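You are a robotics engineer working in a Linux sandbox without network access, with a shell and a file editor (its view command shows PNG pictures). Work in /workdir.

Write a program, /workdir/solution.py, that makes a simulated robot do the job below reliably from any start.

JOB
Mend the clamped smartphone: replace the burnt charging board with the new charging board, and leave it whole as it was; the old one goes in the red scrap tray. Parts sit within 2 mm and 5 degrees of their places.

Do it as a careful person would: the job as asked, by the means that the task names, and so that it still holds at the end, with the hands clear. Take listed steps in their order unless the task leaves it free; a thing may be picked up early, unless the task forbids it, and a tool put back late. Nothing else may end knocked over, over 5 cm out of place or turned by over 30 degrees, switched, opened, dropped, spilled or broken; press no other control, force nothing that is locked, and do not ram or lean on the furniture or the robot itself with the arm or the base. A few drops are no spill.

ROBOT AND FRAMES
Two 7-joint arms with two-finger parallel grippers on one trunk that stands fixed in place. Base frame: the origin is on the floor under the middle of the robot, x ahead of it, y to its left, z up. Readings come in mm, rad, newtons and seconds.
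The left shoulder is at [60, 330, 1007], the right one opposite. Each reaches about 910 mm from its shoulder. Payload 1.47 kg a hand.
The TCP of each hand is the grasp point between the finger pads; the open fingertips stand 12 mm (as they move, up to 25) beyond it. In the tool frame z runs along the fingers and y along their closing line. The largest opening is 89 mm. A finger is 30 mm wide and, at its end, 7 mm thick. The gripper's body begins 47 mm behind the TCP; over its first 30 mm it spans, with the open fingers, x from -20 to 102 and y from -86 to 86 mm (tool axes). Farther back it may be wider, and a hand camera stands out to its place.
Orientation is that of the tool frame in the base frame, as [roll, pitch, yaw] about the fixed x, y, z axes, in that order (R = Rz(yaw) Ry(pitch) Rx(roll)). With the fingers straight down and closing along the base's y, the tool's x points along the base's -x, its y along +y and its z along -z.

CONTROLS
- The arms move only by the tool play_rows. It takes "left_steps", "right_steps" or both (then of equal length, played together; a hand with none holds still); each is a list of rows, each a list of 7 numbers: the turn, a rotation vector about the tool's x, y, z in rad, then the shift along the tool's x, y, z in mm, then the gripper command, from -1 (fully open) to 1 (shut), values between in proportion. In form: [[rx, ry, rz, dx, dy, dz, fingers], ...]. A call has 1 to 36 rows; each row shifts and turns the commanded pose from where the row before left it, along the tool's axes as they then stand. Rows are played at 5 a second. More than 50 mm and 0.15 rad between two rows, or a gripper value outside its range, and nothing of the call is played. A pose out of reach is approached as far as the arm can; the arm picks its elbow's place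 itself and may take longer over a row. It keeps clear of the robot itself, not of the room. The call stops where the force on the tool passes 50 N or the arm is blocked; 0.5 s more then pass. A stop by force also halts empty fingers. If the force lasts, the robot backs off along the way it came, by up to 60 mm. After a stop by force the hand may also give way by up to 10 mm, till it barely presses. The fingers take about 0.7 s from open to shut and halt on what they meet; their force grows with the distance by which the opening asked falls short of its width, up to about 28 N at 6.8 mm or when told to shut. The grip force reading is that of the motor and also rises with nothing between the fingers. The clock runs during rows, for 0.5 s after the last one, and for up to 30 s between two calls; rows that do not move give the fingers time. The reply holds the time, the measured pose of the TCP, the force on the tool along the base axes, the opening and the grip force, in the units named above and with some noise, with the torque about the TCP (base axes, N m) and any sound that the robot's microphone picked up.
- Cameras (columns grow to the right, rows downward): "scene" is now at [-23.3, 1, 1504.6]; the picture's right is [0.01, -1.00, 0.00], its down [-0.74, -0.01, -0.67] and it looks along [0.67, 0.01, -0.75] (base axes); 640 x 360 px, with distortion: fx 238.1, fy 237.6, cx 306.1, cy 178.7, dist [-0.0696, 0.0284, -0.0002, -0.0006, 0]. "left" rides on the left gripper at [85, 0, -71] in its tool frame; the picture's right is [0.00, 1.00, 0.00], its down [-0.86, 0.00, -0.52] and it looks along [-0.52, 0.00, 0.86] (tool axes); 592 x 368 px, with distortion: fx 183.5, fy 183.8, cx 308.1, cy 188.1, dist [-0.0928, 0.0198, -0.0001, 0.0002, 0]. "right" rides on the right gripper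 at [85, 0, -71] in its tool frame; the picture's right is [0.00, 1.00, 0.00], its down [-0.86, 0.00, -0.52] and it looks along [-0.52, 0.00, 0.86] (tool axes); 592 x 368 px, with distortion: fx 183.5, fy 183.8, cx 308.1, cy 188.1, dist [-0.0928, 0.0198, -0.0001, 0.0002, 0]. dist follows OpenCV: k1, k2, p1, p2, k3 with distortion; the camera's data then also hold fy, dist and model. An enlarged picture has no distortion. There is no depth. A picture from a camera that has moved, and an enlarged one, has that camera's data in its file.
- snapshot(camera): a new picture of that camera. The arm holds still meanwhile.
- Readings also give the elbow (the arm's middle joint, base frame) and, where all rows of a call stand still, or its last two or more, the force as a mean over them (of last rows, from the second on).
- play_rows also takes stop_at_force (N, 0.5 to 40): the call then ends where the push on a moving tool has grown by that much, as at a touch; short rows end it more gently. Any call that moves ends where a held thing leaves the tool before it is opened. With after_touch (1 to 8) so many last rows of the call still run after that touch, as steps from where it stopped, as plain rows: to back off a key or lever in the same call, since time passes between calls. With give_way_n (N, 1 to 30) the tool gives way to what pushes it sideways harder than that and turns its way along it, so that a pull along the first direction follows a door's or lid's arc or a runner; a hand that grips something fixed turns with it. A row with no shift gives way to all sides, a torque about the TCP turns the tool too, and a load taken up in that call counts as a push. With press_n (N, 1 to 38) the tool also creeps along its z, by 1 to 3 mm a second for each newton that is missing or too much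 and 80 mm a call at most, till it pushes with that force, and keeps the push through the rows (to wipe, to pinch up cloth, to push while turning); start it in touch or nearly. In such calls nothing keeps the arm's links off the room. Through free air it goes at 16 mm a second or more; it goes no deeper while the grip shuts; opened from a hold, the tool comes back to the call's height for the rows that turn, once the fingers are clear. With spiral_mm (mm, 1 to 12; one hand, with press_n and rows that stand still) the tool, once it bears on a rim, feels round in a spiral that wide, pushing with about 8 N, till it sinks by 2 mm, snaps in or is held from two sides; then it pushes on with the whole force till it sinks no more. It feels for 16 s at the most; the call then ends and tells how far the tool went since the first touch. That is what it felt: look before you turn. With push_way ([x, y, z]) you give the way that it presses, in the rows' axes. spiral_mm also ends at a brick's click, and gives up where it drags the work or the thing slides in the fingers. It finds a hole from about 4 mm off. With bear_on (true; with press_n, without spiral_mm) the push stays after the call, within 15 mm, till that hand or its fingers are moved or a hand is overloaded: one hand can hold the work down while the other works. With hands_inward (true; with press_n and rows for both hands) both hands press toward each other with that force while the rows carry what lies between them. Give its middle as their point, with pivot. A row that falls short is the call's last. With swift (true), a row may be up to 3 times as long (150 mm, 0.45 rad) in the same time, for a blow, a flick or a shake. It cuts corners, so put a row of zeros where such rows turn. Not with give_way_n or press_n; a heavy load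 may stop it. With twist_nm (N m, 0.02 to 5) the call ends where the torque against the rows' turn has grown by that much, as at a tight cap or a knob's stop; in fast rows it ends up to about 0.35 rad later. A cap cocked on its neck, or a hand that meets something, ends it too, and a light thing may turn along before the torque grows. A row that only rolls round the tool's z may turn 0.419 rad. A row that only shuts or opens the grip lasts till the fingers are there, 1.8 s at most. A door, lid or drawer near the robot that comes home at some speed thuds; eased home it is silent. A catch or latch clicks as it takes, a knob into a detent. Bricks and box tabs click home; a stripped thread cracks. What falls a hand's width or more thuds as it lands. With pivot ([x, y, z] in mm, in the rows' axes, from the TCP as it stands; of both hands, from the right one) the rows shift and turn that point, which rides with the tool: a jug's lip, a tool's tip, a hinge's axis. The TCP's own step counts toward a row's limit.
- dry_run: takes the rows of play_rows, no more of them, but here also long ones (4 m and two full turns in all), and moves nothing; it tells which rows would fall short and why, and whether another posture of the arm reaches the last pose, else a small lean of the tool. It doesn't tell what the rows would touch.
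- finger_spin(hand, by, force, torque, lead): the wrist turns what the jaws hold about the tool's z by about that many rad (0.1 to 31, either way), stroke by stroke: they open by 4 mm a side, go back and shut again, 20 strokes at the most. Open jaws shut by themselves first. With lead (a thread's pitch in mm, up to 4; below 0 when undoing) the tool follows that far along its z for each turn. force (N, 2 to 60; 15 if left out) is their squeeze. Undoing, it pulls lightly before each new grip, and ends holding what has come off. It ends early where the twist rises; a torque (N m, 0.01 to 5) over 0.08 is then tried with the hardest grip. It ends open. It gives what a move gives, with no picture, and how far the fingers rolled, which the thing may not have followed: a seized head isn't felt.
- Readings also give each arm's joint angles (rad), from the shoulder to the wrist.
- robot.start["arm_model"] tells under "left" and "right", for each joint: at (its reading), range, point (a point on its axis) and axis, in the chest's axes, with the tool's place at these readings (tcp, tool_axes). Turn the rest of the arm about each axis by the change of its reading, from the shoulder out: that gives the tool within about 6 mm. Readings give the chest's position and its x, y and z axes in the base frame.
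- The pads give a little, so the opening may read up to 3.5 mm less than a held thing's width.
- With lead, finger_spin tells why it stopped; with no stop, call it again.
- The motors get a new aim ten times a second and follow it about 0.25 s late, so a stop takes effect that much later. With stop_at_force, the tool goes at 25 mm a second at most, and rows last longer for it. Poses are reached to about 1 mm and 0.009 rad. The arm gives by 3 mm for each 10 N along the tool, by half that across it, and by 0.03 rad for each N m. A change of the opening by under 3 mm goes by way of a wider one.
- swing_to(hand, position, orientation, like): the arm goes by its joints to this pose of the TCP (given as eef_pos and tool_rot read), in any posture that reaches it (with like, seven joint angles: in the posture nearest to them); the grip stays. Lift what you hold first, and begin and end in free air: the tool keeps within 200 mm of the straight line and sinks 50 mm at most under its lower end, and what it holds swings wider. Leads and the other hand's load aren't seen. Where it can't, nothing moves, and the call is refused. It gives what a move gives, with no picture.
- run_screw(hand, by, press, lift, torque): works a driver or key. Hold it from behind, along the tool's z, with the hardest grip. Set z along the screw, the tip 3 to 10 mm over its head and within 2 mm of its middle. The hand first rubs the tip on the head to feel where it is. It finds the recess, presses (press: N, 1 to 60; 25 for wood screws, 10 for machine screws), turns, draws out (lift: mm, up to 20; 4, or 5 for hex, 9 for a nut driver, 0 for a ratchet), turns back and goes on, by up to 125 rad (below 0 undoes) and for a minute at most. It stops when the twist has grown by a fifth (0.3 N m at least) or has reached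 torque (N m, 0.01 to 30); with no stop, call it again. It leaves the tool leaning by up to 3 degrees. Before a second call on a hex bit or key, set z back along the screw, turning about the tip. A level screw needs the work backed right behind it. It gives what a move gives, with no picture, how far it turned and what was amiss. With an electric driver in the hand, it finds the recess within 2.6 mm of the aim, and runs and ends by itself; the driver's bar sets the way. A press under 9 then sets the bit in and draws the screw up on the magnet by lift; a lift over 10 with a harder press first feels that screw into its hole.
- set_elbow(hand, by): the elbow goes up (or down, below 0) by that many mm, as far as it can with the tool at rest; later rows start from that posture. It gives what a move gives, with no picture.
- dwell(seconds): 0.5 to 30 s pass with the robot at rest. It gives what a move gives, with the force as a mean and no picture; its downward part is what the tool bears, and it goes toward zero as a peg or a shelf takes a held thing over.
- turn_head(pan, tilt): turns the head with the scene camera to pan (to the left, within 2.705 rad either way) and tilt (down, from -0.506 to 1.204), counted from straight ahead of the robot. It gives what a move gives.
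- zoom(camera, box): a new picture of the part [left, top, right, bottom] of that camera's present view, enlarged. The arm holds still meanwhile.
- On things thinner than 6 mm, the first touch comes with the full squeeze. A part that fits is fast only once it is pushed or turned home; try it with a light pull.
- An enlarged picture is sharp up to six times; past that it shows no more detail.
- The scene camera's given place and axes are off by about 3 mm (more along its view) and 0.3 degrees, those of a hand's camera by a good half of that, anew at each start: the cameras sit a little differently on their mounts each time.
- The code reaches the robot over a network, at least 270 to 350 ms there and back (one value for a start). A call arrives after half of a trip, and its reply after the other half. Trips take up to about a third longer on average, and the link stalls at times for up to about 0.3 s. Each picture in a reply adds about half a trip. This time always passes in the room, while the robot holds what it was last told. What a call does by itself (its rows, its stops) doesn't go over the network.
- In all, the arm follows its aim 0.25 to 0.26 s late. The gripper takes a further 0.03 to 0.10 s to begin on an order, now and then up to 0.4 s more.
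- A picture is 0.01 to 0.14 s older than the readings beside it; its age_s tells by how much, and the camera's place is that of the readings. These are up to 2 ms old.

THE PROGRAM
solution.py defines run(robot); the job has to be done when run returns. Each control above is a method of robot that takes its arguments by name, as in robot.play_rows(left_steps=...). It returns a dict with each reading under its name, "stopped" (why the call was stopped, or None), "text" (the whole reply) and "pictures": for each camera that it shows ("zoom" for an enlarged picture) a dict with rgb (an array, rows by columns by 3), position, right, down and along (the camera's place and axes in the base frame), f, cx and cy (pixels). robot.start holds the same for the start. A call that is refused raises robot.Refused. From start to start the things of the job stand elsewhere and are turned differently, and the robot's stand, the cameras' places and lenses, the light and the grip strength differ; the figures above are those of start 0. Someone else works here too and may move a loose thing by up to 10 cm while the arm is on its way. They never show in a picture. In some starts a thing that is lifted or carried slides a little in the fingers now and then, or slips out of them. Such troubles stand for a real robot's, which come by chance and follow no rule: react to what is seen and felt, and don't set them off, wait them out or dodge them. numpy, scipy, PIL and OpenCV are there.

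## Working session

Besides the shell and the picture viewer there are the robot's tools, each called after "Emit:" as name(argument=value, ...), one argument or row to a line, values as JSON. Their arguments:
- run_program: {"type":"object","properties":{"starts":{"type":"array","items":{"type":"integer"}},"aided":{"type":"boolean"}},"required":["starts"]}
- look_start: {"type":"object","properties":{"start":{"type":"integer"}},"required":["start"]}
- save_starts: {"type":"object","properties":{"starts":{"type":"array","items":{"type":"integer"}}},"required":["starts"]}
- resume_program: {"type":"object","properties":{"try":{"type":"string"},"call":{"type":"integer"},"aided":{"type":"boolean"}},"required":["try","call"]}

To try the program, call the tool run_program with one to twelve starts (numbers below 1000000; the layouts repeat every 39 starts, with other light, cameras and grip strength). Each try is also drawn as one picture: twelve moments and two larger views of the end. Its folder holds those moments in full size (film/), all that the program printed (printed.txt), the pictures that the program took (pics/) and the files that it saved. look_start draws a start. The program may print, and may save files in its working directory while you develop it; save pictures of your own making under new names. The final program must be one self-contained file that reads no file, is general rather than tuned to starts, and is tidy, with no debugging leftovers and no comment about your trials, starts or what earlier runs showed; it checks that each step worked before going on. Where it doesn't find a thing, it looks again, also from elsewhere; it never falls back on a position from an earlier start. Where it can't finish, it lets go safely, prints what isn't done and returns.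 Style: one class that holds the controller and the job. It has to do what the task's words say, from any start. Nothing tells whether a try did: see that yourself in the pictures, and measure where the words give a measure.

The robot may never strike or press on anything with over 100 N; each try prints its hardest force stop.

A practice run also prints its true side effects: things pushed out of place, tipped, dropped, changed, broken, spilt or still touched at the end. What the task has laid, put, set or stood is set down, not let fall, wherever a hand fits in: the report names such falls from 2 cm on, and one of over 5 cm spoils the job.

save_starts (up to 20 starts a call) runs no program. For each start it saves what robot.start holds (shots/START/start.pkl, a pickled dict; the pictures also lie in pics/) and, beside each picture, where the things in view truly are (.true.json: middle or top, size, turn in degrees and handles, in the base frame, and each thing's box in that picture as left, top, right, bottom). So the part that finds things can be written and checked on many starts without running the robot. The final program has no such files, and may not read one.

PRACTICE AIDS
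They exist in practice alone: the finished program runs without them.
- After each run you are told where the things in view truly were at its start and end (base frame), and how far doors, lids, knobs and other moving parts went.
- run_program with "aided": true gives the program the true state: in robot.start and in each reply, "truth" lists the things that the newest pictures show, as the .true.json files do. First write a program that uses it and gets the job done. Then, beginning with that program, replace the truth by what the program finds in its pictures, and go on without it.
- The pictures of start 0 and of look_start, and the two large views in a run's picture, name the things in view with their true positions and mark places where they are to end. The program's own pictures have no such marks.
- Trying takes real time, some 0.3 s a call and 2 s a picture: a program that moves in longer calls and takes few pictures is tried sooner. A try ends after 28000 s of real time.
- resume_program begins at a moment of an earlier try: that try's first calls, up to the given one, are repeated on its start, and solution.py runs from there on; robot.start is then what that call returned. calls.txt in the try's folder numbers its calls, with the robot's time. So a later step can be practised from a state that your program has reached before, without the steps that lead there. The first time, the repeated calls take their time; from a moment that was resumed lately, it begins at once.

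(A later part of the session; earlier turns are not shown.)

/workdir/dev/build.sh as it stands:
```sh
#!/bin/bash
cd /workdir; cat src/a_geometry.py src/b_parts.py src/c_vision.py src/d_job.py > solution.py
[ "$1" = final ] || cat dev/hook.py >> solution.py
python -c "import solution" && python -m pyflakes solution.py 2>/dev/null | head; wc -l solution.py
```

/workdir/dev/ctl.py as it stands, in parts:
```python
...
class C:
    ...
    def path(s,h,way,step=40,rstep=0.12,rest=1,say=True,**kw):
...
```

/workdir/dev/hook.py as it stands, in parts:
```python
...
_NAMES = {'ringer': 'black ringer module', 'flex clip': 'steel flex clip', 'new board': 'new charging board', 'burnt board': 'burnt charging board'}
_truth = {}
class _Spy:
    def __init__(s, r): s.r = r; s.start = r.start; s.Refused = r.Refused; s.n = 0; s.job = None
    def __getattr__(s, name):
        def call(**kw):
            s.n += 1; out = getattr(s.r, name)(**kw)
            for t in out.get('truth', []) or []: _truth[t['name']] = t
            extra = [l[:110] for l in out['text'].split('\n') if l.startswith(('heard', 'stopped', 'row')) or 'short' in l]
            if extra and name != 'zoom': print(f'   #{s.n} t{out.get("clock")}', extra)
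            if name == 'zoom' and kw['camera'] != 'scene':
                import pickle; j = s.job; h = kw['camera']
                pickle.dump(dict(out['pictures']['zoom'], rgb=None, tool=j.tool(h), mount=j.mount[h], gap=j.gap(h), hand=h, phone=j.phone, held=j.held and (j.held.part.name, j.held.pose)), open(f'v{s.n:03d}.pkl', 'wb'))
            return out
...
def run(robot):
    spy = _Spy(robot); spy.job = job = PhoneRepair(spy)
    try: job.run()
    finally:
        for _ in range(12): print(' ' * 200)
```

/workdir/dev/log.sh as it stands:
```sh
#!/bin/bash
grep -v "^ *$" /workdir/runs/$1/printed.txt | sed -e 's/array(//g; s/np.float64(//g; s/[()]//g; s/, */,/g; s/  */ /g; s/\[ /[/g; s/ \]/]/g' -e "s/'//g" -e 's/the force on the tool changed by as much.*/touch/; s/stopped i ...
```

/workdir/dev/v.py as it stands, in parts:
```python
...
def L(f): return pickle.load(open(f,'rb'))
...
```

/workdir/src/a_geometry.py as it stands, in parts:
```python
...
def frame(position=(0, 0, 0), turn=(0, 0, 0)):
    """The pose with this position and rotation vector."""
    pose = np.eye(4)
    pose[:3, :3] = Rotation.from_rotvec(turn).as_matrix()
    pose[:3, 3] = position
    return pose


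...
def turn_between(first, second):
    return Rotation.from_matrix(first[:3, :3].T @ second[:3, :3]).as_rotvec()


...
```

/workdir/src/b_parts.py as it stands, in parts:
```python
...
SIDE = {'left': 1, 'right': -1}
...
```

```bash
cd /workdir && for s in 2 11 15; do echo == $s; dev/log.sh 015_start$s 220 | grep -n -E "Setback|Stopping|keeps|calibrate|feel|Done" | head -30; done
```

```text
== 2
2:#16 t26.2 feel_bench 740.1071491602682 
3:#29 t52.9 calibrate left,,[619.88 -60.08 760.11] y0.1 l0.0,[84. ,-0.33,-68.41] [0.96,0.97,0.23,0.97,0.99,0.99,0.97,0.97]
4:#45 t90.0 calibrate right,,[619.93 -60.08 760.11] y0.1 l0.0,[86.15,0.58,-70.86] [0.15,0.98,0.2,0.98,0.96,0.96,0.97,0.97]
14:Done: take the ringer out
22:Setback: the fingers met something beside the flex clip
30:Setback: the fingers met something beside the flex clip
38:Setback: the fingers met something beside the flex clip
46:Setback: the fingers met something beside the flex clip
56:Done: take the flex clip out
64:Setback: the left hand did not arrive: row 9 left hand: the held thing left the tool; the commanded pose is now the measured one
66:Setback: the left hand did not arrive: out of reach
69:Setback: the burnt board is not to be seen
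79:Done: put the burnt board in the scrap tray
93:Setback: the new board lies badly in the fingers
103:Setback: the fingers met something beside the new board
111:Setback: the right hand did not arrive: row 4 right hand: the held thing left the tool; the commanded pose is now the measured one
115:Setback: the new board is not to be seen
118:Setback: the right hand did not arrive: out of reach
121:Setback: the new board is not to be seen
124:Setback: the new board is not to be seen
127:Setback: the new board is not to be seen
130:Setback: the new board is not to be seen
133:Setback: the new board is not to be seen
136:Setback: the new board is not to be seen
139:Setback: the new board is not to be seen
140:Stopping: no success with the new board. Not done: fit the new board,refit the flex clip,refit the ringer.
== 11
2:#16 t27.9 feel_bench 740.2608439075852 
3:#29 t55.7 calibrate left,,[670.3 -109.5 760.26] y0.7 l0.0,[84.66,-1.38,-68.68] [0.06,0.98,1.0,1.0,0.09,0.98,0.06,0.98]
4:#45 t94.7 calibrate right,,[670.09 -109.99 760.26] y-0.1 l0.0,[82.78,1.18,-68.01] [0.14,0.99,0.13,0.98,0.98,0.99,0.12,0.99]
14:Done: take the ringer out
22:Setback: the fingers met something beside the flex clip
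30:Setback: the fingers met something beside the flex clip
40:Done: take the flex clip out
58:Done: put the burnt board in the scrap tray
77:Done: fit the new board
85:Setback: the fingers met something beside the flex clip
93:Setback: the fingers met something beside the flex clip
101:Setback: the fingers met something beside the flex clip
109:Setback: the fingers met something beside the flex clip
133:Setback: the fingers met something beside the flex clip
141:Setback: the fingers met something beside the flex clip
149:Setback: the fingers met something beside the flex clip
157:Setback: the fingers met something beside the flex clip
165:Setback: the fingers met something beside the flex clip
173:Setback: the fingers met something beside the flex clip
174:Stopping: no success with the flex clip. Not done: refit the flex clip,refit the ringer.
175:Setback while taking the hands away: the right hand did not arrive: out of reach
== 15
2:#16 t29.6 feel_bench 740.1320985078155 
3:#33 t63.9 calibrate left,,[668.76 -160.85 760.13] y-0.8 l0.0,[84.95,3.24,-73.36] [0.06,0.98,0.98,0.98,0.98,0.98,0.98,0.98]
4:#49 t100.2 calibrate right,,[669.88 -159.97 760.13] y-0.2 l0.0,[83.09,1.26,-68.74] [0.11,0.98,0.11,0.98,0.98,0.98,0.19,0.98]
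15:Done: take the ringer out
23:Setback: the right hand did not arrive: out of reach
34:Done: take the flex clip out
51:Done: put the burnt board in the scrap tray
63:Setback: the new board does not sit in its place
75:Done: fit the new board
88:Done: refit the flex clip
116:Done: refit the ringer
```

```bash
cd /workdir && cat runs/015_start24/calls.txt | cut -c1-600; echo; dev/log.sh 015_start2 260 | sed -n 14,120p
```

```text
1 2.4 s swing_to
2 4.4 s play_rows

Done: take the ringer out
#69 t130.3 at_rest [620.31 -60.24 759.33] y0.2 l0.8,->,[619.98 -59.72 760.11] y-0.0 l0.0 [1.0]
#69 t130.3 find flex clip,right,[619.98 -59.72 760.11] y-0.0 l0.0,[631.99,-50.72,763.46],None [1.0,1.0]
#69 t130.3 plan_grip True,1,-0.075,38,[641.39 -50.73 787.93] y180.0 l4.3,553 
#72 t136.7 at_rest [619.96 -60.08 760.01] y0.0 l0.7,->,[620.09 -60.17 760.11] y0.1 l0.0 [0.99]
 #74 t140.4 [row 3 right hand: touch
#74 t140.4 ease None,miss,[-3.51,0.18,4.76] 
#74 pick raised [1.0,1.0,0.99,0.99] [638.1 -51. 792.7] y-179.9 l4.0,19.2
Setback: the fingers met something beside the flex clip
#77 t145.8 at_rest [620.02 -60.2 759.6] y0.2 l0.7,->,[619.8 -59.82 760.11] y-0.0 l0.0 [1.0]
#77 t145.8 find flex clip,right,[619.8 -59.82 760.11] y-0.0 l0.0,[631.81,-50.82,763.46],None [1.0,1.0]
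#77 t145.8 plan_grip True,1,-0.075,38,[641.21 -50.83 787.93] y-0.0 l4.3,553 
#79 t150.3 at_rest [619.93 -60.03 759.97] y0.0 l0.4,->,[619.85 -60.03 760.11] y0.0 l0.0 [1.0]
 #81 t154.1 [row 3 right hand: touch
#81 t154.1 ease None,miss,[-2.9 ,1.13,4.66] 
#81 pick raised [1.0,1.0,1.0,1.0] [638.5 -49.9 792.6] y0.2 l4.0,19.2
Setback: the fingers met something beside the flex clip
#84 t159.5 at_rest [620.24 -60.15 759.6] y0.2 l0.7,->,[620. -59.78 760.11] y-0.0 l0.0 [1.0]
#84 t159.5 find flex clip,right,[620. -59.78 760.11] y-0.0 l0.0,[632.01,-50.79,763.46],None [1.0,1.0]
#84 t159.5 plan_grip False,1,-0.1,30,[641.48 -50.79 788.53] y180.0 l5.7,548 
#86 t165.9 at_rest [620.05 -60.01 759.93] y-0.0 l0.4,->,[620.26 -60.03 760.11] y0.1 l0.0 [0.99]
 #88 t169.7 [row 4 right hand: touch
#88 t169.7 ease None,miss,[-2.62,1.39,4.46] 
#88 pick raised [1.0,1.0,0.99,0.99] [639.2 -49.7 793.] y-179.8 l5.5,19.2
Setback: the fingers met something beside the flex clip
#91 t175.2 at_rest [620.13 -60.16 759.66] y0.1 l0.6,->,[619.94 -59.84 760.11] y-0.1 l0.0 [1.0]
#91 t175.2 find flex clip,right,[619.94 -59.84 760.11] y-0.1 l0.0,[631.94,-50.85,763.46],None [1.0,1.0]
#91 t175.2 plan_grip False,1,-0.1,30,[641.42 -50.86 788.53] y-0.1 l5.7,548 
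#93 t181.6 at_rest [620.13 -60.12 759.93] y0.0 l0.5,->,[620.09 -60.14 760.11] y0.0 l0.0 [1.0]
 #95 t185.6 [row 4 right hand: touch
#95 t185.6 ease None,miss,[-3.16,1.25,4.46] 
#95 pick raised [1.0,1.0,1.0,1.0] [638.5 -49.9 793.] y0.2 l5.5,19.2
Setback: the fingers met something beside the flex clip
#98 t191.0 at_rest [620. -60.2 759.93] y0.0 l0.5,->,[619.9 -60.04 760.11] y-0.1 l0.0 [1.0]
#98 t191.0 find flex clip,right,[619.9 -60.04 760.11] y-0.1 l0.0,[631.92,-51.07,763.46],None [1.0,1.0]
#98 t191.0 plan_grip False,1,-0.1,26,[643.39 -51.09 788.53] y179.9 l5.7,549 
#100 t197.3 at_rest [619.93 -60.08 760.12] y-0.1 l0.3,->,[620.06 -60.05 760.11] y0.0 l0.0 [0.98]
#112 t216.5 ease [3.66,0.61,1.19],miss,[0.22,0.01,-0.23] 
 #114 t220.3 [heard: pop]
#114 t220.3 pick 13.6,off,[-0.22,-0. ,0.2],[0.616,0.742,-0.202,1.518,0.126,0.81,0.394] [1.0,1.0,0.98,0.98]
 #118 t229.1 [row 7 right hand: touch
 let go at [-81.24 -124.85 -21.09] y0.2 l0.3 F [-0.9,-0.4,1.4] gap 13.6 snap False
Done: take the flex clip out
#126 t246.3 at_rest [619.62 -59.99 760.72] y1.3 l1.3,->,[619.81 -59.4 760.11] y0.9 l0.0 [0.57]
#126 t246.3 find burnt board,left,[619.81 -59.4 760.11] y0.9 l0.0,[619.56,-59.4 ,763.11],None [0.65,0.65,0.43,0.57]
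#126 t246.3 plan_grip True,1,0.0,53,[617.3 -31.63 787.44] y-179.1 l0.0,589 
#129 t253.1 at_rest [619.92 -59.78 760.15] y0.6 l1.0,->,[619.99 -59.74 760.11] y0.8 l0.0 [0.66]
#135 t263.4 ease [0.89,0.4 ,2.71],miss,[-0.94,0.23,-0.04] 
#137 t267.4 pick 7.8,off,[0.94,0. ,0.04],[0.665,0.866,-0.134,1.267,0.122,1.014,0.522] [0.65,0.65,0.43,0.57,0.57,0.66]
 #139 t271.4 [row 9 left hand: the held thing left the tool; the commanded pose is now the measured one]
Setback: the left hand did not arrive: row 9 left hand: the held thing left the tool; the commanded pose is now the measured one
 let go at [41.63 227.62 16.13] y0.7 l0.2 F [0.6,3.1,-0.2] gap 2.8 snap False
Setback: the left hand did not arrive: out of reach
#156 find raised [0.0,0.32,0.17,0.57,0.52,0.47] [586. 23.7 837.3] y90.1 l0.1,13.1
#156 pick raised [0.0,0.32,0.17,0.57,0.52,0.47] [586. 23.7 837.3] y90.1 l0.1,13.1
Setback: the burnt board is not to be seen
#171 t317.0 at_rest [634.56 22.23 749.32] y0.3 l12.8,->,[634.56 22.23 749.32] y0.3 l12.8 
#171 t317.0 find burnt board,left,[634.56 22.23 749.32] y0.3 l12.8,[634.32,22.89,752.25],None [0.0,0.33,0.18,0.57,0.57,0.43]
#171 t317.0 plan_grip True,1,0.0,53,[632.49 55.37 769.85] y-179.7 l12.8,539 
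#174 t323.4 at_rest [635.56 23.63 746.47] y0.8 l11.5,->,[635.56 23.63 746.47] y0.8 l11.5 
#178 t330.7 ease [-0.02,0.54,-0.26],miss,[0.25,0.01,0.21] 
#180 t334.6 pick 8.3,off,[-0.25,0. ,-0.2],[0.405,0.744,-0.017,1.564,0.29,0.785,0.202] [0.0,0.33,0.18,0.57,0.57,0.43,0.48]
 #185 t343.9 [row 5 left hand: touch
 let go at [49.36 264.66 -16.03] y-0.1 l0.3 F [0.3,-0.3,0.3] gap 8.3 snap False
#190 t353.3 check_scrapped [667.53 208.23 740.11] y179.9 l0.0,[668.61 205.78 743.28] y0.1 l0.8,None [0.79,0.79,0.39]
Done: put the burnt board in the scrap tray
#195 t363.8 at_rest [573.36 -133.21 746.6] y-90.4 l8.6,->,[573.36 -133.21 746.6] y-90.4 l8.6 
#195 t363.8 find new board,right,[573.36 -133.21 746.6] y-90.4 l8.6,[572.92,-132.94,749.57],None [0.08,0.4,0.69]
#195 t363.8 plan_grip True,1,0.0,53,[596.8 -131.2 777.76] y-90.4 l8.6,463 
#199 t369.4 at_rest [573.67 -133.68 745.76] y-89.8 l9.7,->,[573.67 -133.68 745.76] y-89.8 l9.7 
#211 t388.6 ease [-2.2 ,2.95,-0.35],miss,[0.35,-0.33,-0.28] 
#213 t392.7 pick 8.0,off,[-0.33,-0. ,0.34],[0.471,0.503,-0.106,1.981,-0.038,0.506,-1.159] [0.08,0.4,0.69,0.69]
#216 t398.5 look_in_hand moved,[0.33,0.34,0.01],[-0.46,-0.1 ,0.89],[617.42,-56.68,777.83],None [0.78]
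#223 t410.3 ease [-2.92,-3.1 ,-0.29],miss,[-0.07,0.11,0.45,0.01,0.09,0.59] 
 #224 t412.5 [row 7 right hand: touch
#226 t414.3 look_in_hand moved,[-0.84,0.46,1.03],[-0.35,0.24,-0.01],[616.41,-56.72,773.43],None [0.66,0.66]
 #227 t416.5 [row 5 right hand: touch
#227 t416.5 ease None,miss,[-3.17,2.67,0.75,-3.09,2.65,0.88] 
#229 t417.9 look_in_hand moved,[-0.23,0.06,0.27],[-0.02,-0.07,0.05],[616.47,-57.16,771.8],None [0.68,0.7]
Setback: the new board lies badly in the fingers
 #233 t425.8 [row 4 right hand: touch
 let go at [-68.22 46.07 -17.21] y0.2 l0.3 F [0.9,-1.3,-0.1] gap 8.0 snap False
#238 t434.6 at_rest [553.2 -14.64 740.33] y-0.4 l0.4,->,[553.27 -14.77 740.11] y-0.5 l0.0 [0.78]
#238 t434.6 find new board,right,[553.27 -14.77 740.11] y-0.5 l0.0,[553.02,-14.77,743.11],None [0.76,0.78]
#238 t434.6 plan_grip True,1,0.0,53,[551.48 13.05 767.44] y179.5 l0.0,523 
#241 t441.0 at_rest [553.35 -14.82 739.84] y-0.5 l0.3,->,[553.56 -14.44 740.11] y-0.5 l0.0 [0.62]
 #243 t445.1 [row 5 right hand: touch
#243 t445.1 ease None,miss,[-2.97,2.36,2.66] 
#243 pick raised [0.76,0.78,0.62,0.62] [548.9 15.7 770.1] y179.5 l0.2,11.8
Setback: the fingers met something beside the new board
#246 t450.9 at_rest [553.5 -13.96 740.17] y-0.4 l0.5,->,[553.52 -14.01 740.11] y-0.5 l0.0 [0.8]
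#246 t450.9 find new board,right,[553.52 -14.01 740.11] y-0.5 l0.0,[553.27,-14. ,743.11],None [0.79,0.8]
#246 t450.9 plan_grip True,1,0.0,53,[551.71 13.81 767.44] y-0.5 l0.0,524 
#249 t457.2 at_rest [553.4 -13.78 740.59] y-0.3 l0.6,->,[553.82 -13.96 740.11] y-0.7 l0.0 [0.75]
#259 t473.5 ease [-3.36,-2.15,0.14],miss,[0.59,-0.21,0.36] 
#261 t477.3 pick 7.9,off,[-0.59,0. ,-0.36],[0.346,0.7,0.316,1.658,-0.279,0.827,-2.347] [0.79,0.8,0.75,0.75]
 #263 t480.6 [row 4 right hand: the held thing left the tool; the commanded pose is now the measured one]
Setback: the right hand did not arrive: row 4 right hand: the held thing left the tool; the commanded pose is now the measured one
 let go at [-14.96 8.75 14.75] y-0.4 l0.1 F [0.7,-1.9,-0.5] gap 2.7 snap False
#282 find raised [0.47,0.47,0.44,0.45,0.38,0.47,0.47,0.33] [508.7 -49.9 839.3] y-89.5 l0.4,12.5
#282 pick raised [0.47,0.47,0.44,0.45,0.38,0.47,0.47,0.33] [508.7 -49.9 839.3] y-89.5 l0.4,12.5
Setback: the new board is not to be seen
#285 find raised [0.07,0.45,0.36] [557.1 -46.2 967.4] y-89.5 l0.3,12.5
#285 pick raised [0.07,0.45,0.36] [557.1 -46.2 967.4] y-89.5 l0.3,12.5
Setback: the right hand did not arrive: out of reach
#302 find raised [0.47,0.47,0.39,0.45,0.38,0.47,0.47,0.34] [510. -55.7 836.8] y-90.1 l0.1,12.5
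#302 pick raised [0.47,0.47,0.39,0.45,0.38,0.47,0.47,0.34] [510. -55.7 836.8] y-90.1 l0.1,12.5
```

```bash
cd /workdir && ls runs/015_start2/ | head -20; ls runs/015_start2/pics | sed -n '60,110p' | tr '\n' ' '; cat dev/up.py; cat dev/v.py
```

```text
calls.txt
film
film.png
pics
printed.txt
solution.py
v019.pkl
v021.pkl
v023.pkl
v025.pkl
v027.pkl
v029.pkl
v035.pkl
v037.pkl
v039.pkl
v041.pkl
v043.pkl
v045.pkl
v047.pkl
v050.pkl
113_zoom.png 115_zoom.json 115_zoom.png 121_zoom.json 121_zoom.png 124_zoom.json 124_zoom.png 154_zoom.json 154_zoom.png 157_zoom.json 157_zoom.png 173_zoom.json 173_zoom.png 175_zoom.json 175_zoom.png 178_zoom.json 178_zoom.png 179_zoom.json 179_zoom.png 180_zoom.json 180_zoom.png 181_zoom.json 181_zoom.png 182_zoom.json 182_zoom.png 183_zoom.json 183_zoom.png 187_zoom.json 187_zoom.png 189_zoom.json 189_zoom.png 191_zoom.json 191_zoom.png 194_zoom.json 194_zoom.png 195_zoom.json 195_zoom.png 196_zoom.json 196_zoom.png 197_zoom.json 197_zoom.png 198_zoom.json 198_zoom.png 199_zoom.json 199_zoom.png 203_zoom.json 203_zoom.png 206_zoom.json 206_zoom.png 216_zoom.json 216_zoom.png import sys,cv2,numpy as np
# usage: up.py scale cols files...
sc=float(sys.argv[1]); cols=int(sys.argv[2])
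ims=[cv2.resize(cv2.imread(f),None,fx=sc,fy=sc,interpolation=cv2.INTER_CUBIC if sc>=1 else cv2.INTER_AREA) for f in sys.argv[3:]]
h=max(i.shape[0] for i in ims); w=max(i.shape[1] for i in ims)
rows=(len(ims)+cols-1)//cols
W=np.zeros((h*rows,w*cols,3),np.uint8)
for k,(i,f) in enumerate(zip(ims,sys.argv[3:])):
    cv2.putText(i,'/'.join(f.split('/')[-2:])[:-4],(3,12),0,0.45,(0,255,255),1)
    W[(k//cols)*h:(k//cols)*h+i.shape[0],(k%cols)*w:(k%cols)*w+i.shape[1]]=i
cv2.imwrite('/workdir/m.png',W)
import sys,pickle,time,json,glob
sys.path.insert(0,'/workdir/dev')
exec(''.join(open(f'/workdir/src/{n}.py').read() for n in('a_geometry','b_parts','c_vision')))
from ortho import tile
np.set_printoptions(suppress=True,precision=2,linewidth=200)
def L(f): return pickle.load(open(f,'rb'))
S=[0,2,4,6,11,15,18,19,21,24,29,37]
def draw(v,f,k=0):
    im=v.rgb[:,:,::-1].copy(); m=f.matches[k]; e=edge_errors(m,f.pose)
    for p,k in zip(pixels(v,apply(f.pose,m.points)),e): cv2.circle(im,tuple(np.round(p).astype(int)),1,(0,255,255) if abs(k)<.3 else (0,0,255),-1)
    return im
```

View /workdir/runs/015_start2/film.png

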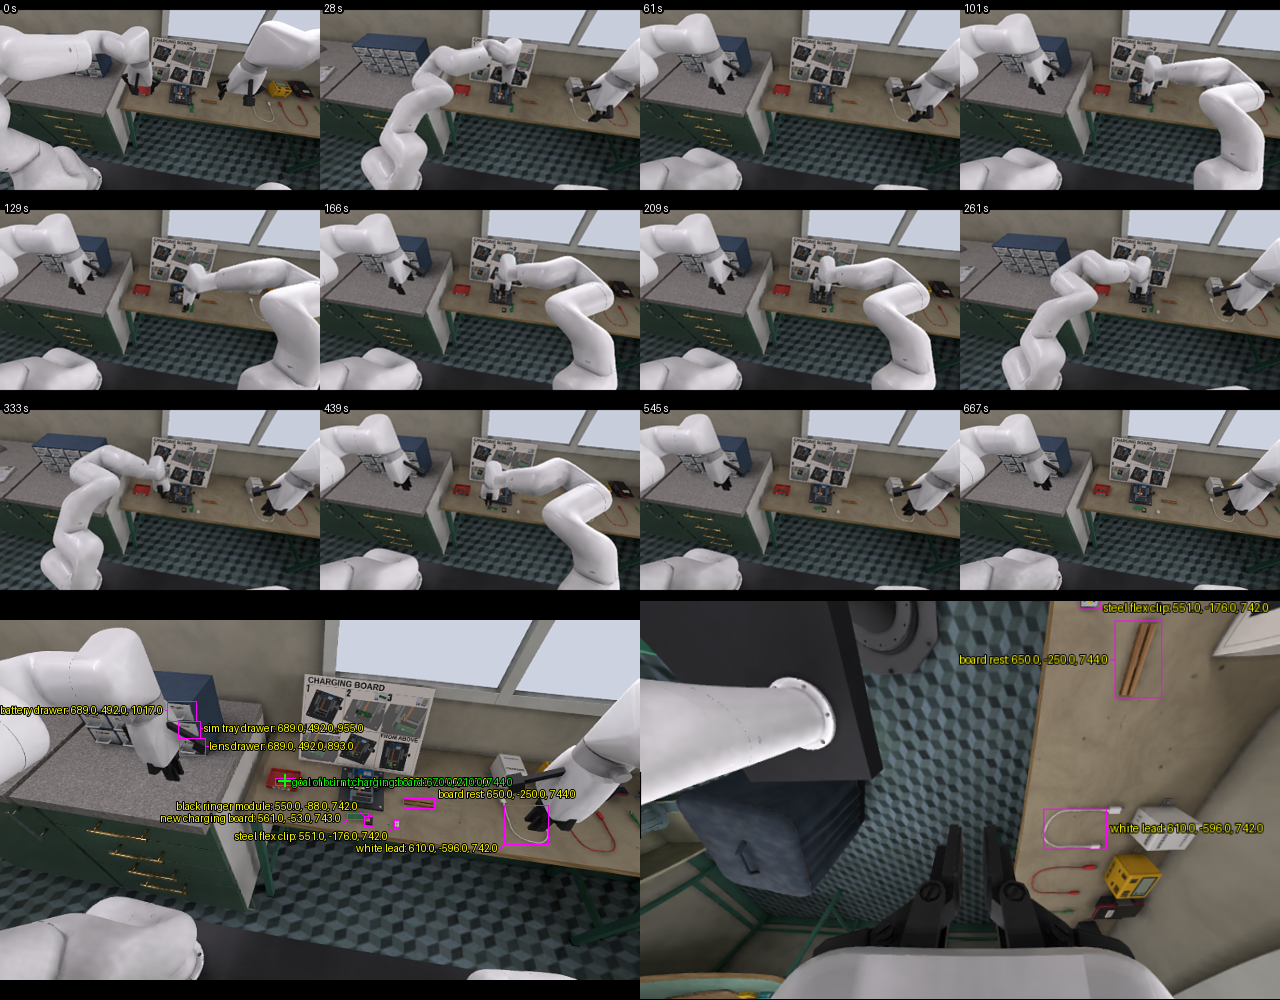

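```bash
cd /workdir && ls runs/015_start2/*.pkl | sed -n '28,50p' | xargs -n1 basename | tr '\n' ' '; echo; ls runs/015_start2/pics/*.png | xargs -n1 basename| tr '\n' ' '; sed -n '135,160p' runs/015_start2/calls.txt | tr '\n' ';'
```

```text
v145.pkl v156.pkl v158.pkl v160.pkl v171.pkl v174.pkl v183.pkl v190.pkl v195.pkl v199.pkl v216.pkl v226.pkl v229.pkl v238.pkl v241.pkl v246.pkl v249.pkl v267.pkl v269.pkl v271.pkl v282.pkl v284.pkl v287.pkl 
000_left.png 000_right.png 000_scene.png 006_zoom.png 007_zoom.png 008_zoom.png 009_zoom.png 010_zoom.png 011_zoom.png 023_zoom.png 026_zoom.png 028_zoom.png 031_zoom.png 033_zoom.png 036_zoom.png 044_zoom.png 046_zoom.png 049_zoom.png 051_zoom.png 054_zoom.png 056_zoom.png 059_zoom.png 062_zoom.png 086_zoom.png 090_zoom.png 096_zoom.png 098_zoom.png 104_zoom.png 107_zoom.png 113_zoom.png 115_zoom.png 121_zoom.png 124_zoom.png 154_zoom.png 157_zoom.png 173_zoom.png 175_zoom.png 178_zoom.png 179_zoom.png 180_zoom.png 181_zoom.png 182_zoom.png 183_zoom.png 187_zoom.png 189_zoom.png 191_zoom.png 194_zoom.png 195_zoom.png 196_zoom.png 197_zoom.png 198_zoom.png 199_zoom.png 203_zoom.png 206_zoom.png 216_zoom.png 224_zoom.png 229_zoom.png 233_zoom.png 252_zoom.png 262_zoom.png 266_zoom.png 275_zoom.png 279_zoom.png 284_zoom.png 287_zoom.png 307_zoom.png 309_zoom.png 311_zoom.png 314_zoom.png 315_zoom.png 316_zoom.png 317_zoom.png 318_zoom.png 319_zoom.png 322_zoom.png 324_zoom.png 327_zoom.png 330_zoom.png 332_zoom.png 335_zoom.png 336_zoom.png 337_zoom.png 338_zoom.png 339_zoom.png 340_zoom.png 343_zoom.png 345_zoom.png 347_zoom.png 349_zoom.png 353_zoom.png 354_zoom.png 355_zoom.png 356_zoom.png 357_zoom.png 358_zoom.png 361_zoom.png 363_zoom.png 365_zoom.png 367_zoom.png 370_zoom.png 371_zoom.png 372_zoom.png 373_zoom.png 374_zoom.png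 375_zoom.png 379_zoom.png 381_zoom.png 383_zoom.png 385_zoom.png 388_zoom.png 389_zoom.png 390_zoom.png 391_zoom.png 392_zoom.png 393_zoom.png 396_zoom.png 398_zoom.png 400_zoom.png 402_zoom.png 406_zoom.png 407_zoom.png 408_zoom.png 409_zoom.png 410_zoom.png 411_zoom.png 414_zoom.png 416_zoom.png 418_zoom.png 420_zoom.png 423_zoom.png 424_zoom.png 425_zoom.png 426_zoom.png 427_zoom.png 428_zoom.png 432_zoom.png 434_zoom.png 436_zoom.png 438_zoom.png 441_zoom.png 442_zoom.png 443_zoom.png 444_zoom.png 445_zoom.png 446_zoom.png 449_zoom.png 135 263.4 s play_rows;136 265.2 s play_rows;137 267.4 s play_rows;138 268.8 s play_rows;139 271.4 s play_rows;140 273.2 s play_rows;141 275.0 s play_rows;142 279.2 s play_rows;143 279.5 s zoom;144 281.5 s play_rows;145 281.7 s zoom;146 283.9 s play_rows;147 287.1 s play_rows;148 287.4 s zoom;149 287.8 s zoom;150 288.2 s zoom;151 288.7 s zoom;152 289.1 s zoom;153 289.6 s zoom;154 295.0 s play_rows;155 297.2 s play_rows;156 297.5 s zoom;157 299.6 s play_rows;158 299.9 s zoom;159 301.9 s play_rows;160 302.1 s zoom;
```

```bash
cd /workdir && P=runs/015_start2/pics; python dev/up.py 0.7 3 $P/173_zoom.png $P/175_zoom.png $P/187_zoom.png $P/203_zoom.png $P/307_zoom.png $P/309_zoom.png $P/311_zoom.png $P/322_zoom.png $P/284_zoom.png
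```

```text
(no output)
```

View /workdir/m.png

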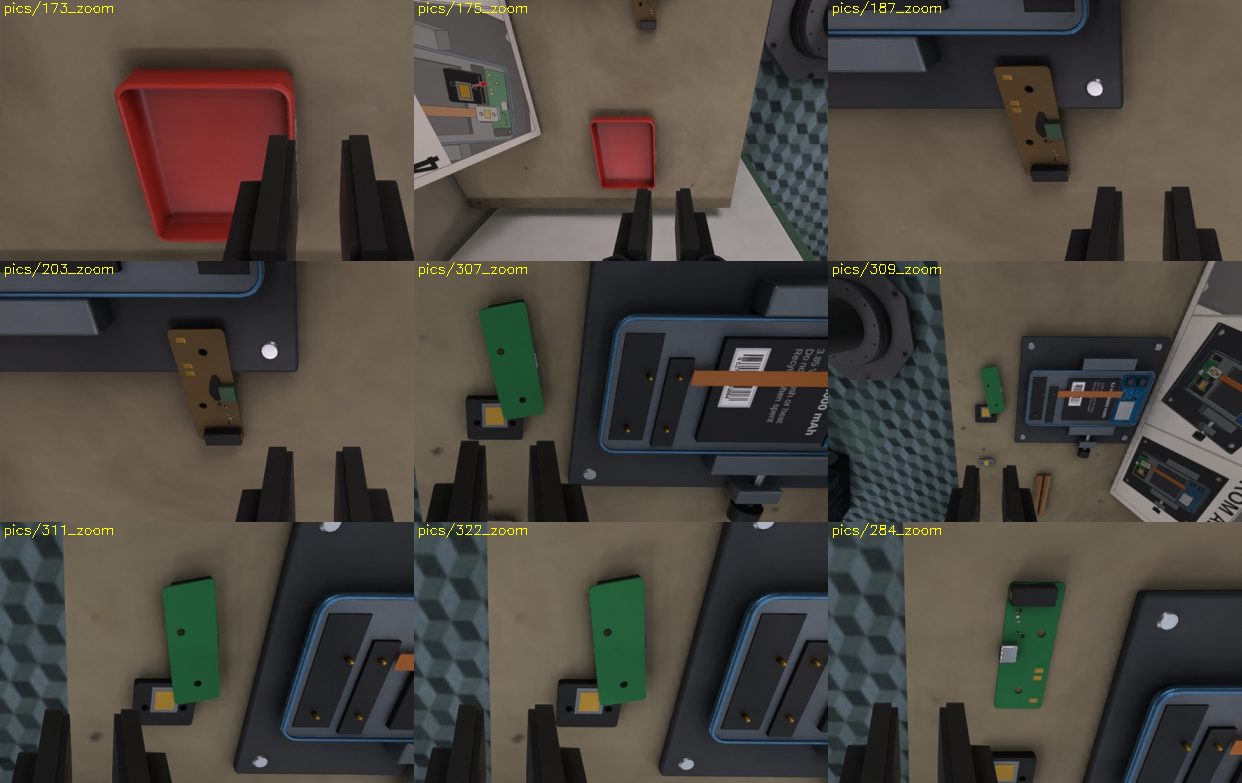

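```bash
cd /workdir && python - <<'E'
s=open('dev/hook.py').read()
s=s.replace("            s.n += 1; out = getattr(s.r, name)(**kw)\n","""            s.n += 1; out = getattr(s.r, name)(**kw)
            if name not in ('zoom', 'snapshot'): _calls.append((s.n, name, kw, {k: v for k, v in out.items() if k not in ('pictures', 'truth')}))
""")
s=s.replace("_truth = {}\n","_truth = {}\n_calls = []\n")
s=s.replace("dict(out['pictures']['zoom'], rgb=None,","dict(out['pictures']['zoom'],")
s=s.replace("    finally:\n","    finally:\n        import pickle; pickle.dump((_calls, {k: v for k, v in robot.start.items() if k != 'pictures'}), open('calls.pkl', 'wb'))\n")
open('dev/hook.py','w').write(s)
E
dev/build.sh; df -h /workdir | tail -1; du -sh runs
```

```text
1096 solution.py
/dev/vda        252G  2.1G   80G   3% /
554M	runs
```

Emit:
run_program(
  starts=[24,9],
)

```text
start 24: the program ran to its end; ended at 430 s after 216 calls; force stops 0; side effects: none; picture: runs/016_start24/film.png
truly, at the start (base frame, mm): new charging board middle [710.0, -254.0, 751.0], turned 176.0 degrees; steel flex clip middle [632.0, -51.0, 764.0], turned -90.0 degrees; black ringer module middle [629.0, -79.0, 764.0], turned -90.0 degrees; burnt charging board middle [620.0, -60.0, 763.0], turned -90.0 degrees; scrap top [670.0, 210.0, 744.0], turned -90.0 degrees; red scrap tray middle [670.0, 210.0, 750.0], turned -90.0 degrees; board rest middle [726.0, -299.0, 744.0], turned -92.0 degrees; sim tray drawer middle [689.0, 492.0, 955.0], slid to 0.0 (shut 0.0, open 115.0)
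truly, at the end (base frame, mm): new charging board middle [620.0, -61.0, 763.0], turned -90.0 degrees; steel flex clip middle [632.0, -51.0, 764.0], turned -91.0 degrees; black ringer module middle [629.0, -79.0, 764.0], turned -90.0 degrees; burnt charging board middle [672.0, 204.0, 747.0], turned -90.0 degrees; scrap top [670.0, 210.0, 744.0], turned -90.0 degrees; battery drawer middle [689.0, 492.0, 1017.0], slid to -0.0 (shut 0.0, open 115.0); sim tray drawer middle [689.0, 492.0, 955.0], slid to 0.0 (shut 0.0, open 115.0); lens drawer middle [689.0, 492.0, 893.0], slid to 0.0 (shut 0.0, open 115.0); shield drawer middle [689.0, 592.0, 893.0], slid to -0.0 (shut 0.0, open 115.0); white lead middle [610.0, -596.0, 742.0]
truly, parts that move: sim tray drawer slides from 0 (shut) to 115 (open) mm: 0 at the start, 0 to 0 on the way, 0 at the end; lens drawer slides from 0 (shut) to 115 (open) mm: 0 at the start, 0 to 0 on the way, 0 at the end; shield drawer slides from 0 (shut) to 115 (open) mm: -0 at the start, -0 to -0 on the way, -0 at the end; top spares cabinet drawer slides from 0 (shut) to 445 (open) mm: 0 at the start, 0 to 0 on the way, 0 at the end; battery drawer slides from 0 (shut) to 115 (open) mm: -0 at the start, -0 to -0 on the way, -0 at the end
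1, -1.1] gap 32.0 snap True
#214 t424.4 check_seated None [0.95]
Done: refit the ringer

start 9: the program ran to its end; ended at 430 s after 229 calls; force stops 0; side effects: none; picture: runs/016_start9/film.png
truly, at the start (base frame, mm): new charging board middle [596.0, 29.0, 743.0], turned -123.0 degrees; steel flex clip middle [682.0, -1.0, 764.0], turned -90.0 degrees; black ringer module middle [679.0, -29.0, 764.0], turned -90.0 degrees; burnt charging board middle [670.0, -10.0, 763.0], turned -90.0 degrees; scrap top [720.0, 260.0, 744.0], turned -90.0 degrees; board rest middle [700.0, -200.0, 744.0], turned -90.0 degrees; red scrap tray middle [720.0, 260.0, 750.0], turned -90.0 degrees
truly, at the end (base frame, mm): new charging board middle [670.0, -10.0, 763.0], turned -90.0 degrees; steel flex clip middle [682.0, -1.0, 764.0], turned -90.0 degrees; black ringer module middle [679.0, -29.0, 764.0], turned -90.0 degrees; burnt charging board middle [720.0, 255.0, 747.0], turned -90.0 degrees; scrap top [720.0, 260.0, 744.0], turned -90.0 degrees; battery drawer middle [739.0, 542.0, 1017.0], slid to -0.0 (shut 0.0, open 115.0); sim tray drawer middle [739.0, 542.0, 955.0], slid to 0.0 (shut 0.0, open 115.0); lens drawer middle [739.0, 542.0, 893.0], slid to 0.0 (shut 0.0, open 115.0); sub board drawer middle [739.0, 642.0, 1017.0], slid to 0.0 (shut 0.0, open 115.0); white lead middle [660.0, -546.0, 742.0]
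truly, parts that move: battery drawer slides from 0 (shut) to 115 (open) mm: -0 at the start, -0 to -0 on the way, -0 at the end; sim tray drawer slides from 0 (shut) to 115 (open) mm: 0 at the start, 0 to 0 on the way, 0 at the end; lens drawer slides from 0 (shut) to 115 (open) mm: 0 at the start, 0 to 0 on the way, 0 at the end; sub board drawer slides from 0 (shut) to 115 (open) mm: 0 at the start, 0 to 0 on the way, 0 at the end; shield drawer slides from 0 (shut) to 115 (open) mm: -0 at the start, -0 to -0 on the way, -0 at the end; motor drawer slides from 0 (shut) to 115 (open) mm: -0 at the start, -0 to -0 on the way, -0 at the end; top spares cabinet drawer slides from 0 (shut) to 445 (open) mm: 0 at the start, 0 to 0 on the way, 0 at the end
.1, 0.6] gap 32.2 snap True
#227 t423.8 check_seated None [0.98]
Done: refit the ringer
```

```bash
cd /workdir && cat > dev/drift.py <<'E'
import sys; sys.path.insert(0,'/workdir/dev')
from v import *
calls,start=L(sys.argv[1]+'/calls.pkl')
def T(r,h):
    p=frame(r[h+'_eef_pos']); p[:3,:3]=Rotation.from_euler('xyz',r[h+'_tool_rot']).as_matrix(); return p
aim={h:T(start,h) for h in SIDE}
lo,hi=int(sys.argv[2]),int(sys.argv[3])
for n,name,kw,out in calls:
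    if name=='swing_to':
        h=kw['hand']; aim[h]=T(out,h); want=frame(kw['position']); want[:3,:3]=Rotation.from_euler('xyz',kw['orientation']).as_matrix()
        print(n,'swing',h,(T(out,h)-want)[:3,3],1000*want[:3,:3]@turn_between(want,T(out,h))); continue
    if name!='play_rows': continue
    h='left' if 'left_steps' in kw else 'right'
    a0=aim[h]
    for r in kw[h+'_steps']: aim[h]=aim[h]@frame(r[3:6],r[:3])
    m=T(out,h)
    if lo<=n<=hi: print(n,h[0],np.round(m[:3,3]),'d',np.round((aim[h]-a0)[:3,3]),'err',(m-aim[h])[:3,3],np.round(1000*m[:3,:3]@turn_between(aim[h],m)),out['stopped'] or '')
    if out['stopped']: aim[h]=m
E
python dev/drift.py runs/016_start9 0 110 | sed 's/  */ /g; s/\. / /g; s/\.\]/]/g'
```

```text
1 swing left [0 0.6 0.1] [-5 3.59 1.79]
2 l [ 378 380 1048] d [-60 139 20] err [-1.6 -0.4 -1.5] [ 3 -0 -0] 
3 swing right [ 0 -0.1 0 ] [ 1 0.59 -1.8 ]
4 r [ 377 -381 1050] d [ -60 -140 20] err [-2.9 -1 0.3] [-0 1 0] 
11 l [ 502 89 1007] d [ 120 -291 -40] err [ 1.5 0.14 -2.6 ] [ 5 -6 -0] 
12 l [600 106 787] d [ 104 16 -223] err [-3.6 1.93 -0.42] [ 5 -4 -0] 
13 l [600 106 787] d [0 0 0] err [-3.6 1.83 -0.22] [ 5 -6 -0] 
14 l [602 106 770] d [ 0 0 -16] err [-2.4 1.03 -0.75] [ 5 -6 -0] 
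15 l [603 105 766] d [ 0 0 -16] err [-0.6 0.43 10.35] [ 5 -4 -0] stopped in row 6 (left hand): the force on the tool changed by as much as was asked; the commanded pose now lies on the row's line, as far along as the tool got
16 l [604 106 811] d [-0 -0 45] err [1.26 1.72 1.15] [-0 -2 -0] 
17 l [666 -11 886] d [ 64 -114 76] err [-0.9 -2.21 -0.2 ] [-0 -2 -0] 
18 l [666 -11 886] d [0 0 0] err [-0.7 -2.41 0.3 ] [-0 -2 -0] 
20 l [676 -14 822] d [ 10 -5 -65] err [-0.41 -0.48 0.69] [-1 1 -5] 
22 l [678 -13 821] d [0 0 0] err [0.59 0.32 0.29] [ 2 2 -3] 
24 l [678 -13 822] d [0 0 0] err [0.69 0.22 0.79] [ 4 1 -3] 
26 l [678 -13 822] d [0 0 0] err [0.99 0.32 1.19] [-3 2 -2] 
28 l [672 -9 876] d [-8 4 55] err [ 2.43 0.81 -0.1 ] [-3 -3 -3] 
30 l [ 499 90 1009] d [-171 99 134] err [ 0.58 0.74 -0.45] [-3 2 0] 
31 l [ 379 381 1049] d [-120 290 41] err [ 0.27 1.95 -1.87] [-3 0 -0] 
32 r [ 498 -109 1010] d [120 270 -40] err [-2.2 0.77 0.1 ] [-0 1 0] 
33 r [678 -13 888] d [ 180 95 -124] err [-2.4 1.66 2.06] [-0 1 0] 
34 r [678 -13 888] d [0 0 0] err [-2.5 1.66 1.46] [-0 1 0] 
36 r [677 -18 822] d [ -0 -2 -65] err [-2.86 -0.35 0.26] [2 2 2] 
38 r [677 -17 822] d [0 0 0] err [-2.86 0.25 0.96] [5 0 3] 
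40 r [676 -18 822] d [0 0 0] err [-3.66 -0.35 0.66] [ 4 2 -0] 
42 r [676 -18 822] d [0 0 0] err [-3.26 -0.65 0.66] [-0 1 -0] 
44 r [677 -18 876] d [ 0 0 55] err [-2.96 -0.45 0.16] [ 2 -0 -2] 
46 r [631 -30 852] d [-46 -12 -25] err [-2.61 -0.17 0.96] [-2 -4 -4] 
48 r [631 -30 852] d [0 0 0] err [-2.61 -0.17 1.06] [-2 -4 -4] 
49 r [678 -28 808] d [ 45 -2 -44] err [-1.42 2.96 1.01] [-0 2 0] 
51 r [677 -30 795] d [ 0 -0 -13] err [-2 1.78 0.81] [-0 2 1] 
52 r [677 -31 788] d [-0 -0 -7] err [-2.3 0.38 0.51] [-0 2 1] 
53 r [678 -30 791] d [ 1 -0 2] err [-2.87 1.71 1.32] [-0 3 1] 
54 r [678 -30 789] d [ 0 0 -2] err [-2.87 1.71 1.72] [-0 3 1] 
55 r [679 -32 789] d [ 1 -1 2] err [-2.57 0.6 0.57] [-0 4 2] 
56 r [679 -32 787] d [ 0 0 -2] err [-2.47 0.6 1.37] [-0 4 2] 
57 r [679 -32 788] d [0 0 0] err [-2.47 0.7 1.47] [-0 4 2] 
58 r [678 -34 794] d [0 0 8] err [-3.48 -0.8 0.17] [-0 4 2] 
59 r [679 -32 802] d [0 0 7] err [-2.68 0.4 0.27] [-0 4 2] 
60 r [607 -64 802] d [-71 -32 -0] err [-3.49 0.91 0.1 ] [-0 2 0] 
61 r [608 -65 770] d [ 0 0 -31] err [-1.99 0.01 -0.4 ] [-0 2 0] 
62 r [608 -66 766] d [ 0 0 -7] err [-1.99 -1.09 2.6 ] [-0 2 0] stopped in row 5 (right hand): the force on the tool changed by as much as was asked; the commanded pose now lies on the row's line, as far along as the tool got
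63 r [608 -65 766] d [0 0 0] err [0.1 1.2 0 ] [0 0 0] 
64 r [608 -66 787] d [ 0 0 20] err [-0.73 0.5 1 ] [0 0 0] 
65 r [608 -64 801] d [ 0 0 14] err [-0.45 1.5 1.3 ] [0 0 0] 
66 r [637 -2 852] d [27 64 51] err [2.2 0.51 1.51] [ 3 -2 -4] 
68 r [637 -2 852] d [0 0 0] err [2.3 0.61 1.61] [ 3 -2 -4] 
69 r [689 -1 810] d [ 54 0 -43] err [-0.54 1.36 2.37] [-0 -2 -1] 
71 r [689 -1 798] d [ -0 -0 -13] err [0.02 1.59 2.87] [-0 -2 -3] 
72 r [689 -1 793] d [-0 -0 -7] err [0.23 1.39 4.57] [-0 -2 -3] stopped in row 4 (right hand): the force on the tool changed by as much as was asked; the commanded pose now lies on the row's line, as far along as the tool got
73 r [690 -1 802] d [0 0 9] err [ 0.3 -0.4 0.1] [0 0 0] 
74 r [633 -1 850] d [-54 0 49] err [-1.7 -0.27 -0.54] [ 2 -4 3] 
76 r [689 -2 808] d [ 55 0 -43] err [-0.78 -1.24 0.14] [4 3 0] 
78 r [689 -2 796] d [ -0 0 -13] err [-0.45 -1.19 0.34] [4 3 2] 
79 r [690 -1 792] d [-0 -0 -7] err [ 0.05 -0.89 4.34] [4 3 2] stopped in row 4 (right hand): the force on the tool changed by as much as was asked; the commanded pose now lies on the row's line, as far along as the tool got
80 r [690 0 801] d [ 0 -0 9] err [ 0.47 1.33 -0.3 ] [0 0 0] 
81 r [635 1 850] d [-54 -0 49] err [-0.17 2.34 -0.8 ] [-6 -5 -1] 
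83 r [690 -0 808] d [ 55 -0 -42] err [ 0.29 1.11 -0.45] [-4 1 3] 
85 r [690 -1 795] d [ -0 -0 -13] err [ 0.22 0.22 -0.85] [-4 1 4] 
86 r [689 -2 790] d [-0 0 -7] err [-1.06 -0.81 1.05] [-5 1 4] 
87 r [690 -2 790] d [2 1 2] err [-1.22 -1.23 -0.32] [-8 -6 -0] 
88 r [690 -1 788] d [-0 0 -2] err [-0.91 0.16 -0.02] [-4 -5 -1] 
89 r [691 -1 791] d [ 1 -0 3] err [-1.29 0.42 0.08] [-4 -7 -3] 
90 r [691 -0 789] d [-0 0 -2] err [-0.98 0.61 0.38] [-4 -7 -3] 
91 r [692 -1 790] d [0 0 0] err [-0.28 0.11 0.98] [-5 -2 3] 
92 r [690 0 797] d [ 0 -0 8] err [-1.75 1.04 0.89] [-1 -3 3] 
93 r [691 -1 803] d [ 0 -0 6] err [-1.36 -0.14 0.29] [-1 -3 3] 
94 r [ 618 -112 804] d [ -74 -110 -0] err [ 0.07 -0.94 1.68] [-0 1 2] 
95 r [ 617 -111 772] d [ -0 0 -31] err [-0.64 -0.15 0.47] [ 0 -6 2] 
96 r [ 617 -109 768] d [-0 0 -7] err [-0.42 1.42 3.47] [ 0 -6 2] stopped in row 5 (right hand): the force on the tool changed by as much as was asked; the commanded pose now lies on the row's line, as far along as the tool got
97 r [ 617 -109 768] d [0 0 0] err [0 0 0] [0 0 0] 
98 r [ 617 -111 788] d [-0 -0 20] err [ 0.16 -1.43 -0.3 ] [0 0 0] 
99 r [ 618 -111 802] d [-0 -0 14] err [ 0.8 -1.28 -0.09] [0 0 0] 
100 r [ 500 -109 1011] d [-120 -1 208] err [2.97 1.23 1.46] [-2 2 1] 
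101 r [ 378 -380 1052] d [-120 -270 39] err [ 0.93 -0.08 4.08] [-2 2 1] 
102 l [ 501 92 1010] d [ 120 -290 -41] err [2.18 2.45 0.95] [-3 2 0] 
103 l [625 -11 845] d [ 125 -99 -164] err [ 1.01 -1.14 -1.14] [-3 0 -0] 
105 l [625 -11 845] d [0 0 0] err [ 0.81 -0.94 -1.24] [-3 0 -0] 
106 l [668 19 806] d [ 44 29 -38] err [ 0.39 -0.09 -1.27] [ 1 2 -3] 
108 l [667 19 793] d [ -1 0 -13] err [ 0.35 -0.18 -1.27] [1 4 3] 
109 l [667 20 787] d [ 0 0 -7] err [ 0.33 0.59 -0.87] [1 4 3] 
110 l [667 19 789] d [ 0 -1 3] err [ 0.12 0.34 -1.31] [-5 2 5] 
```

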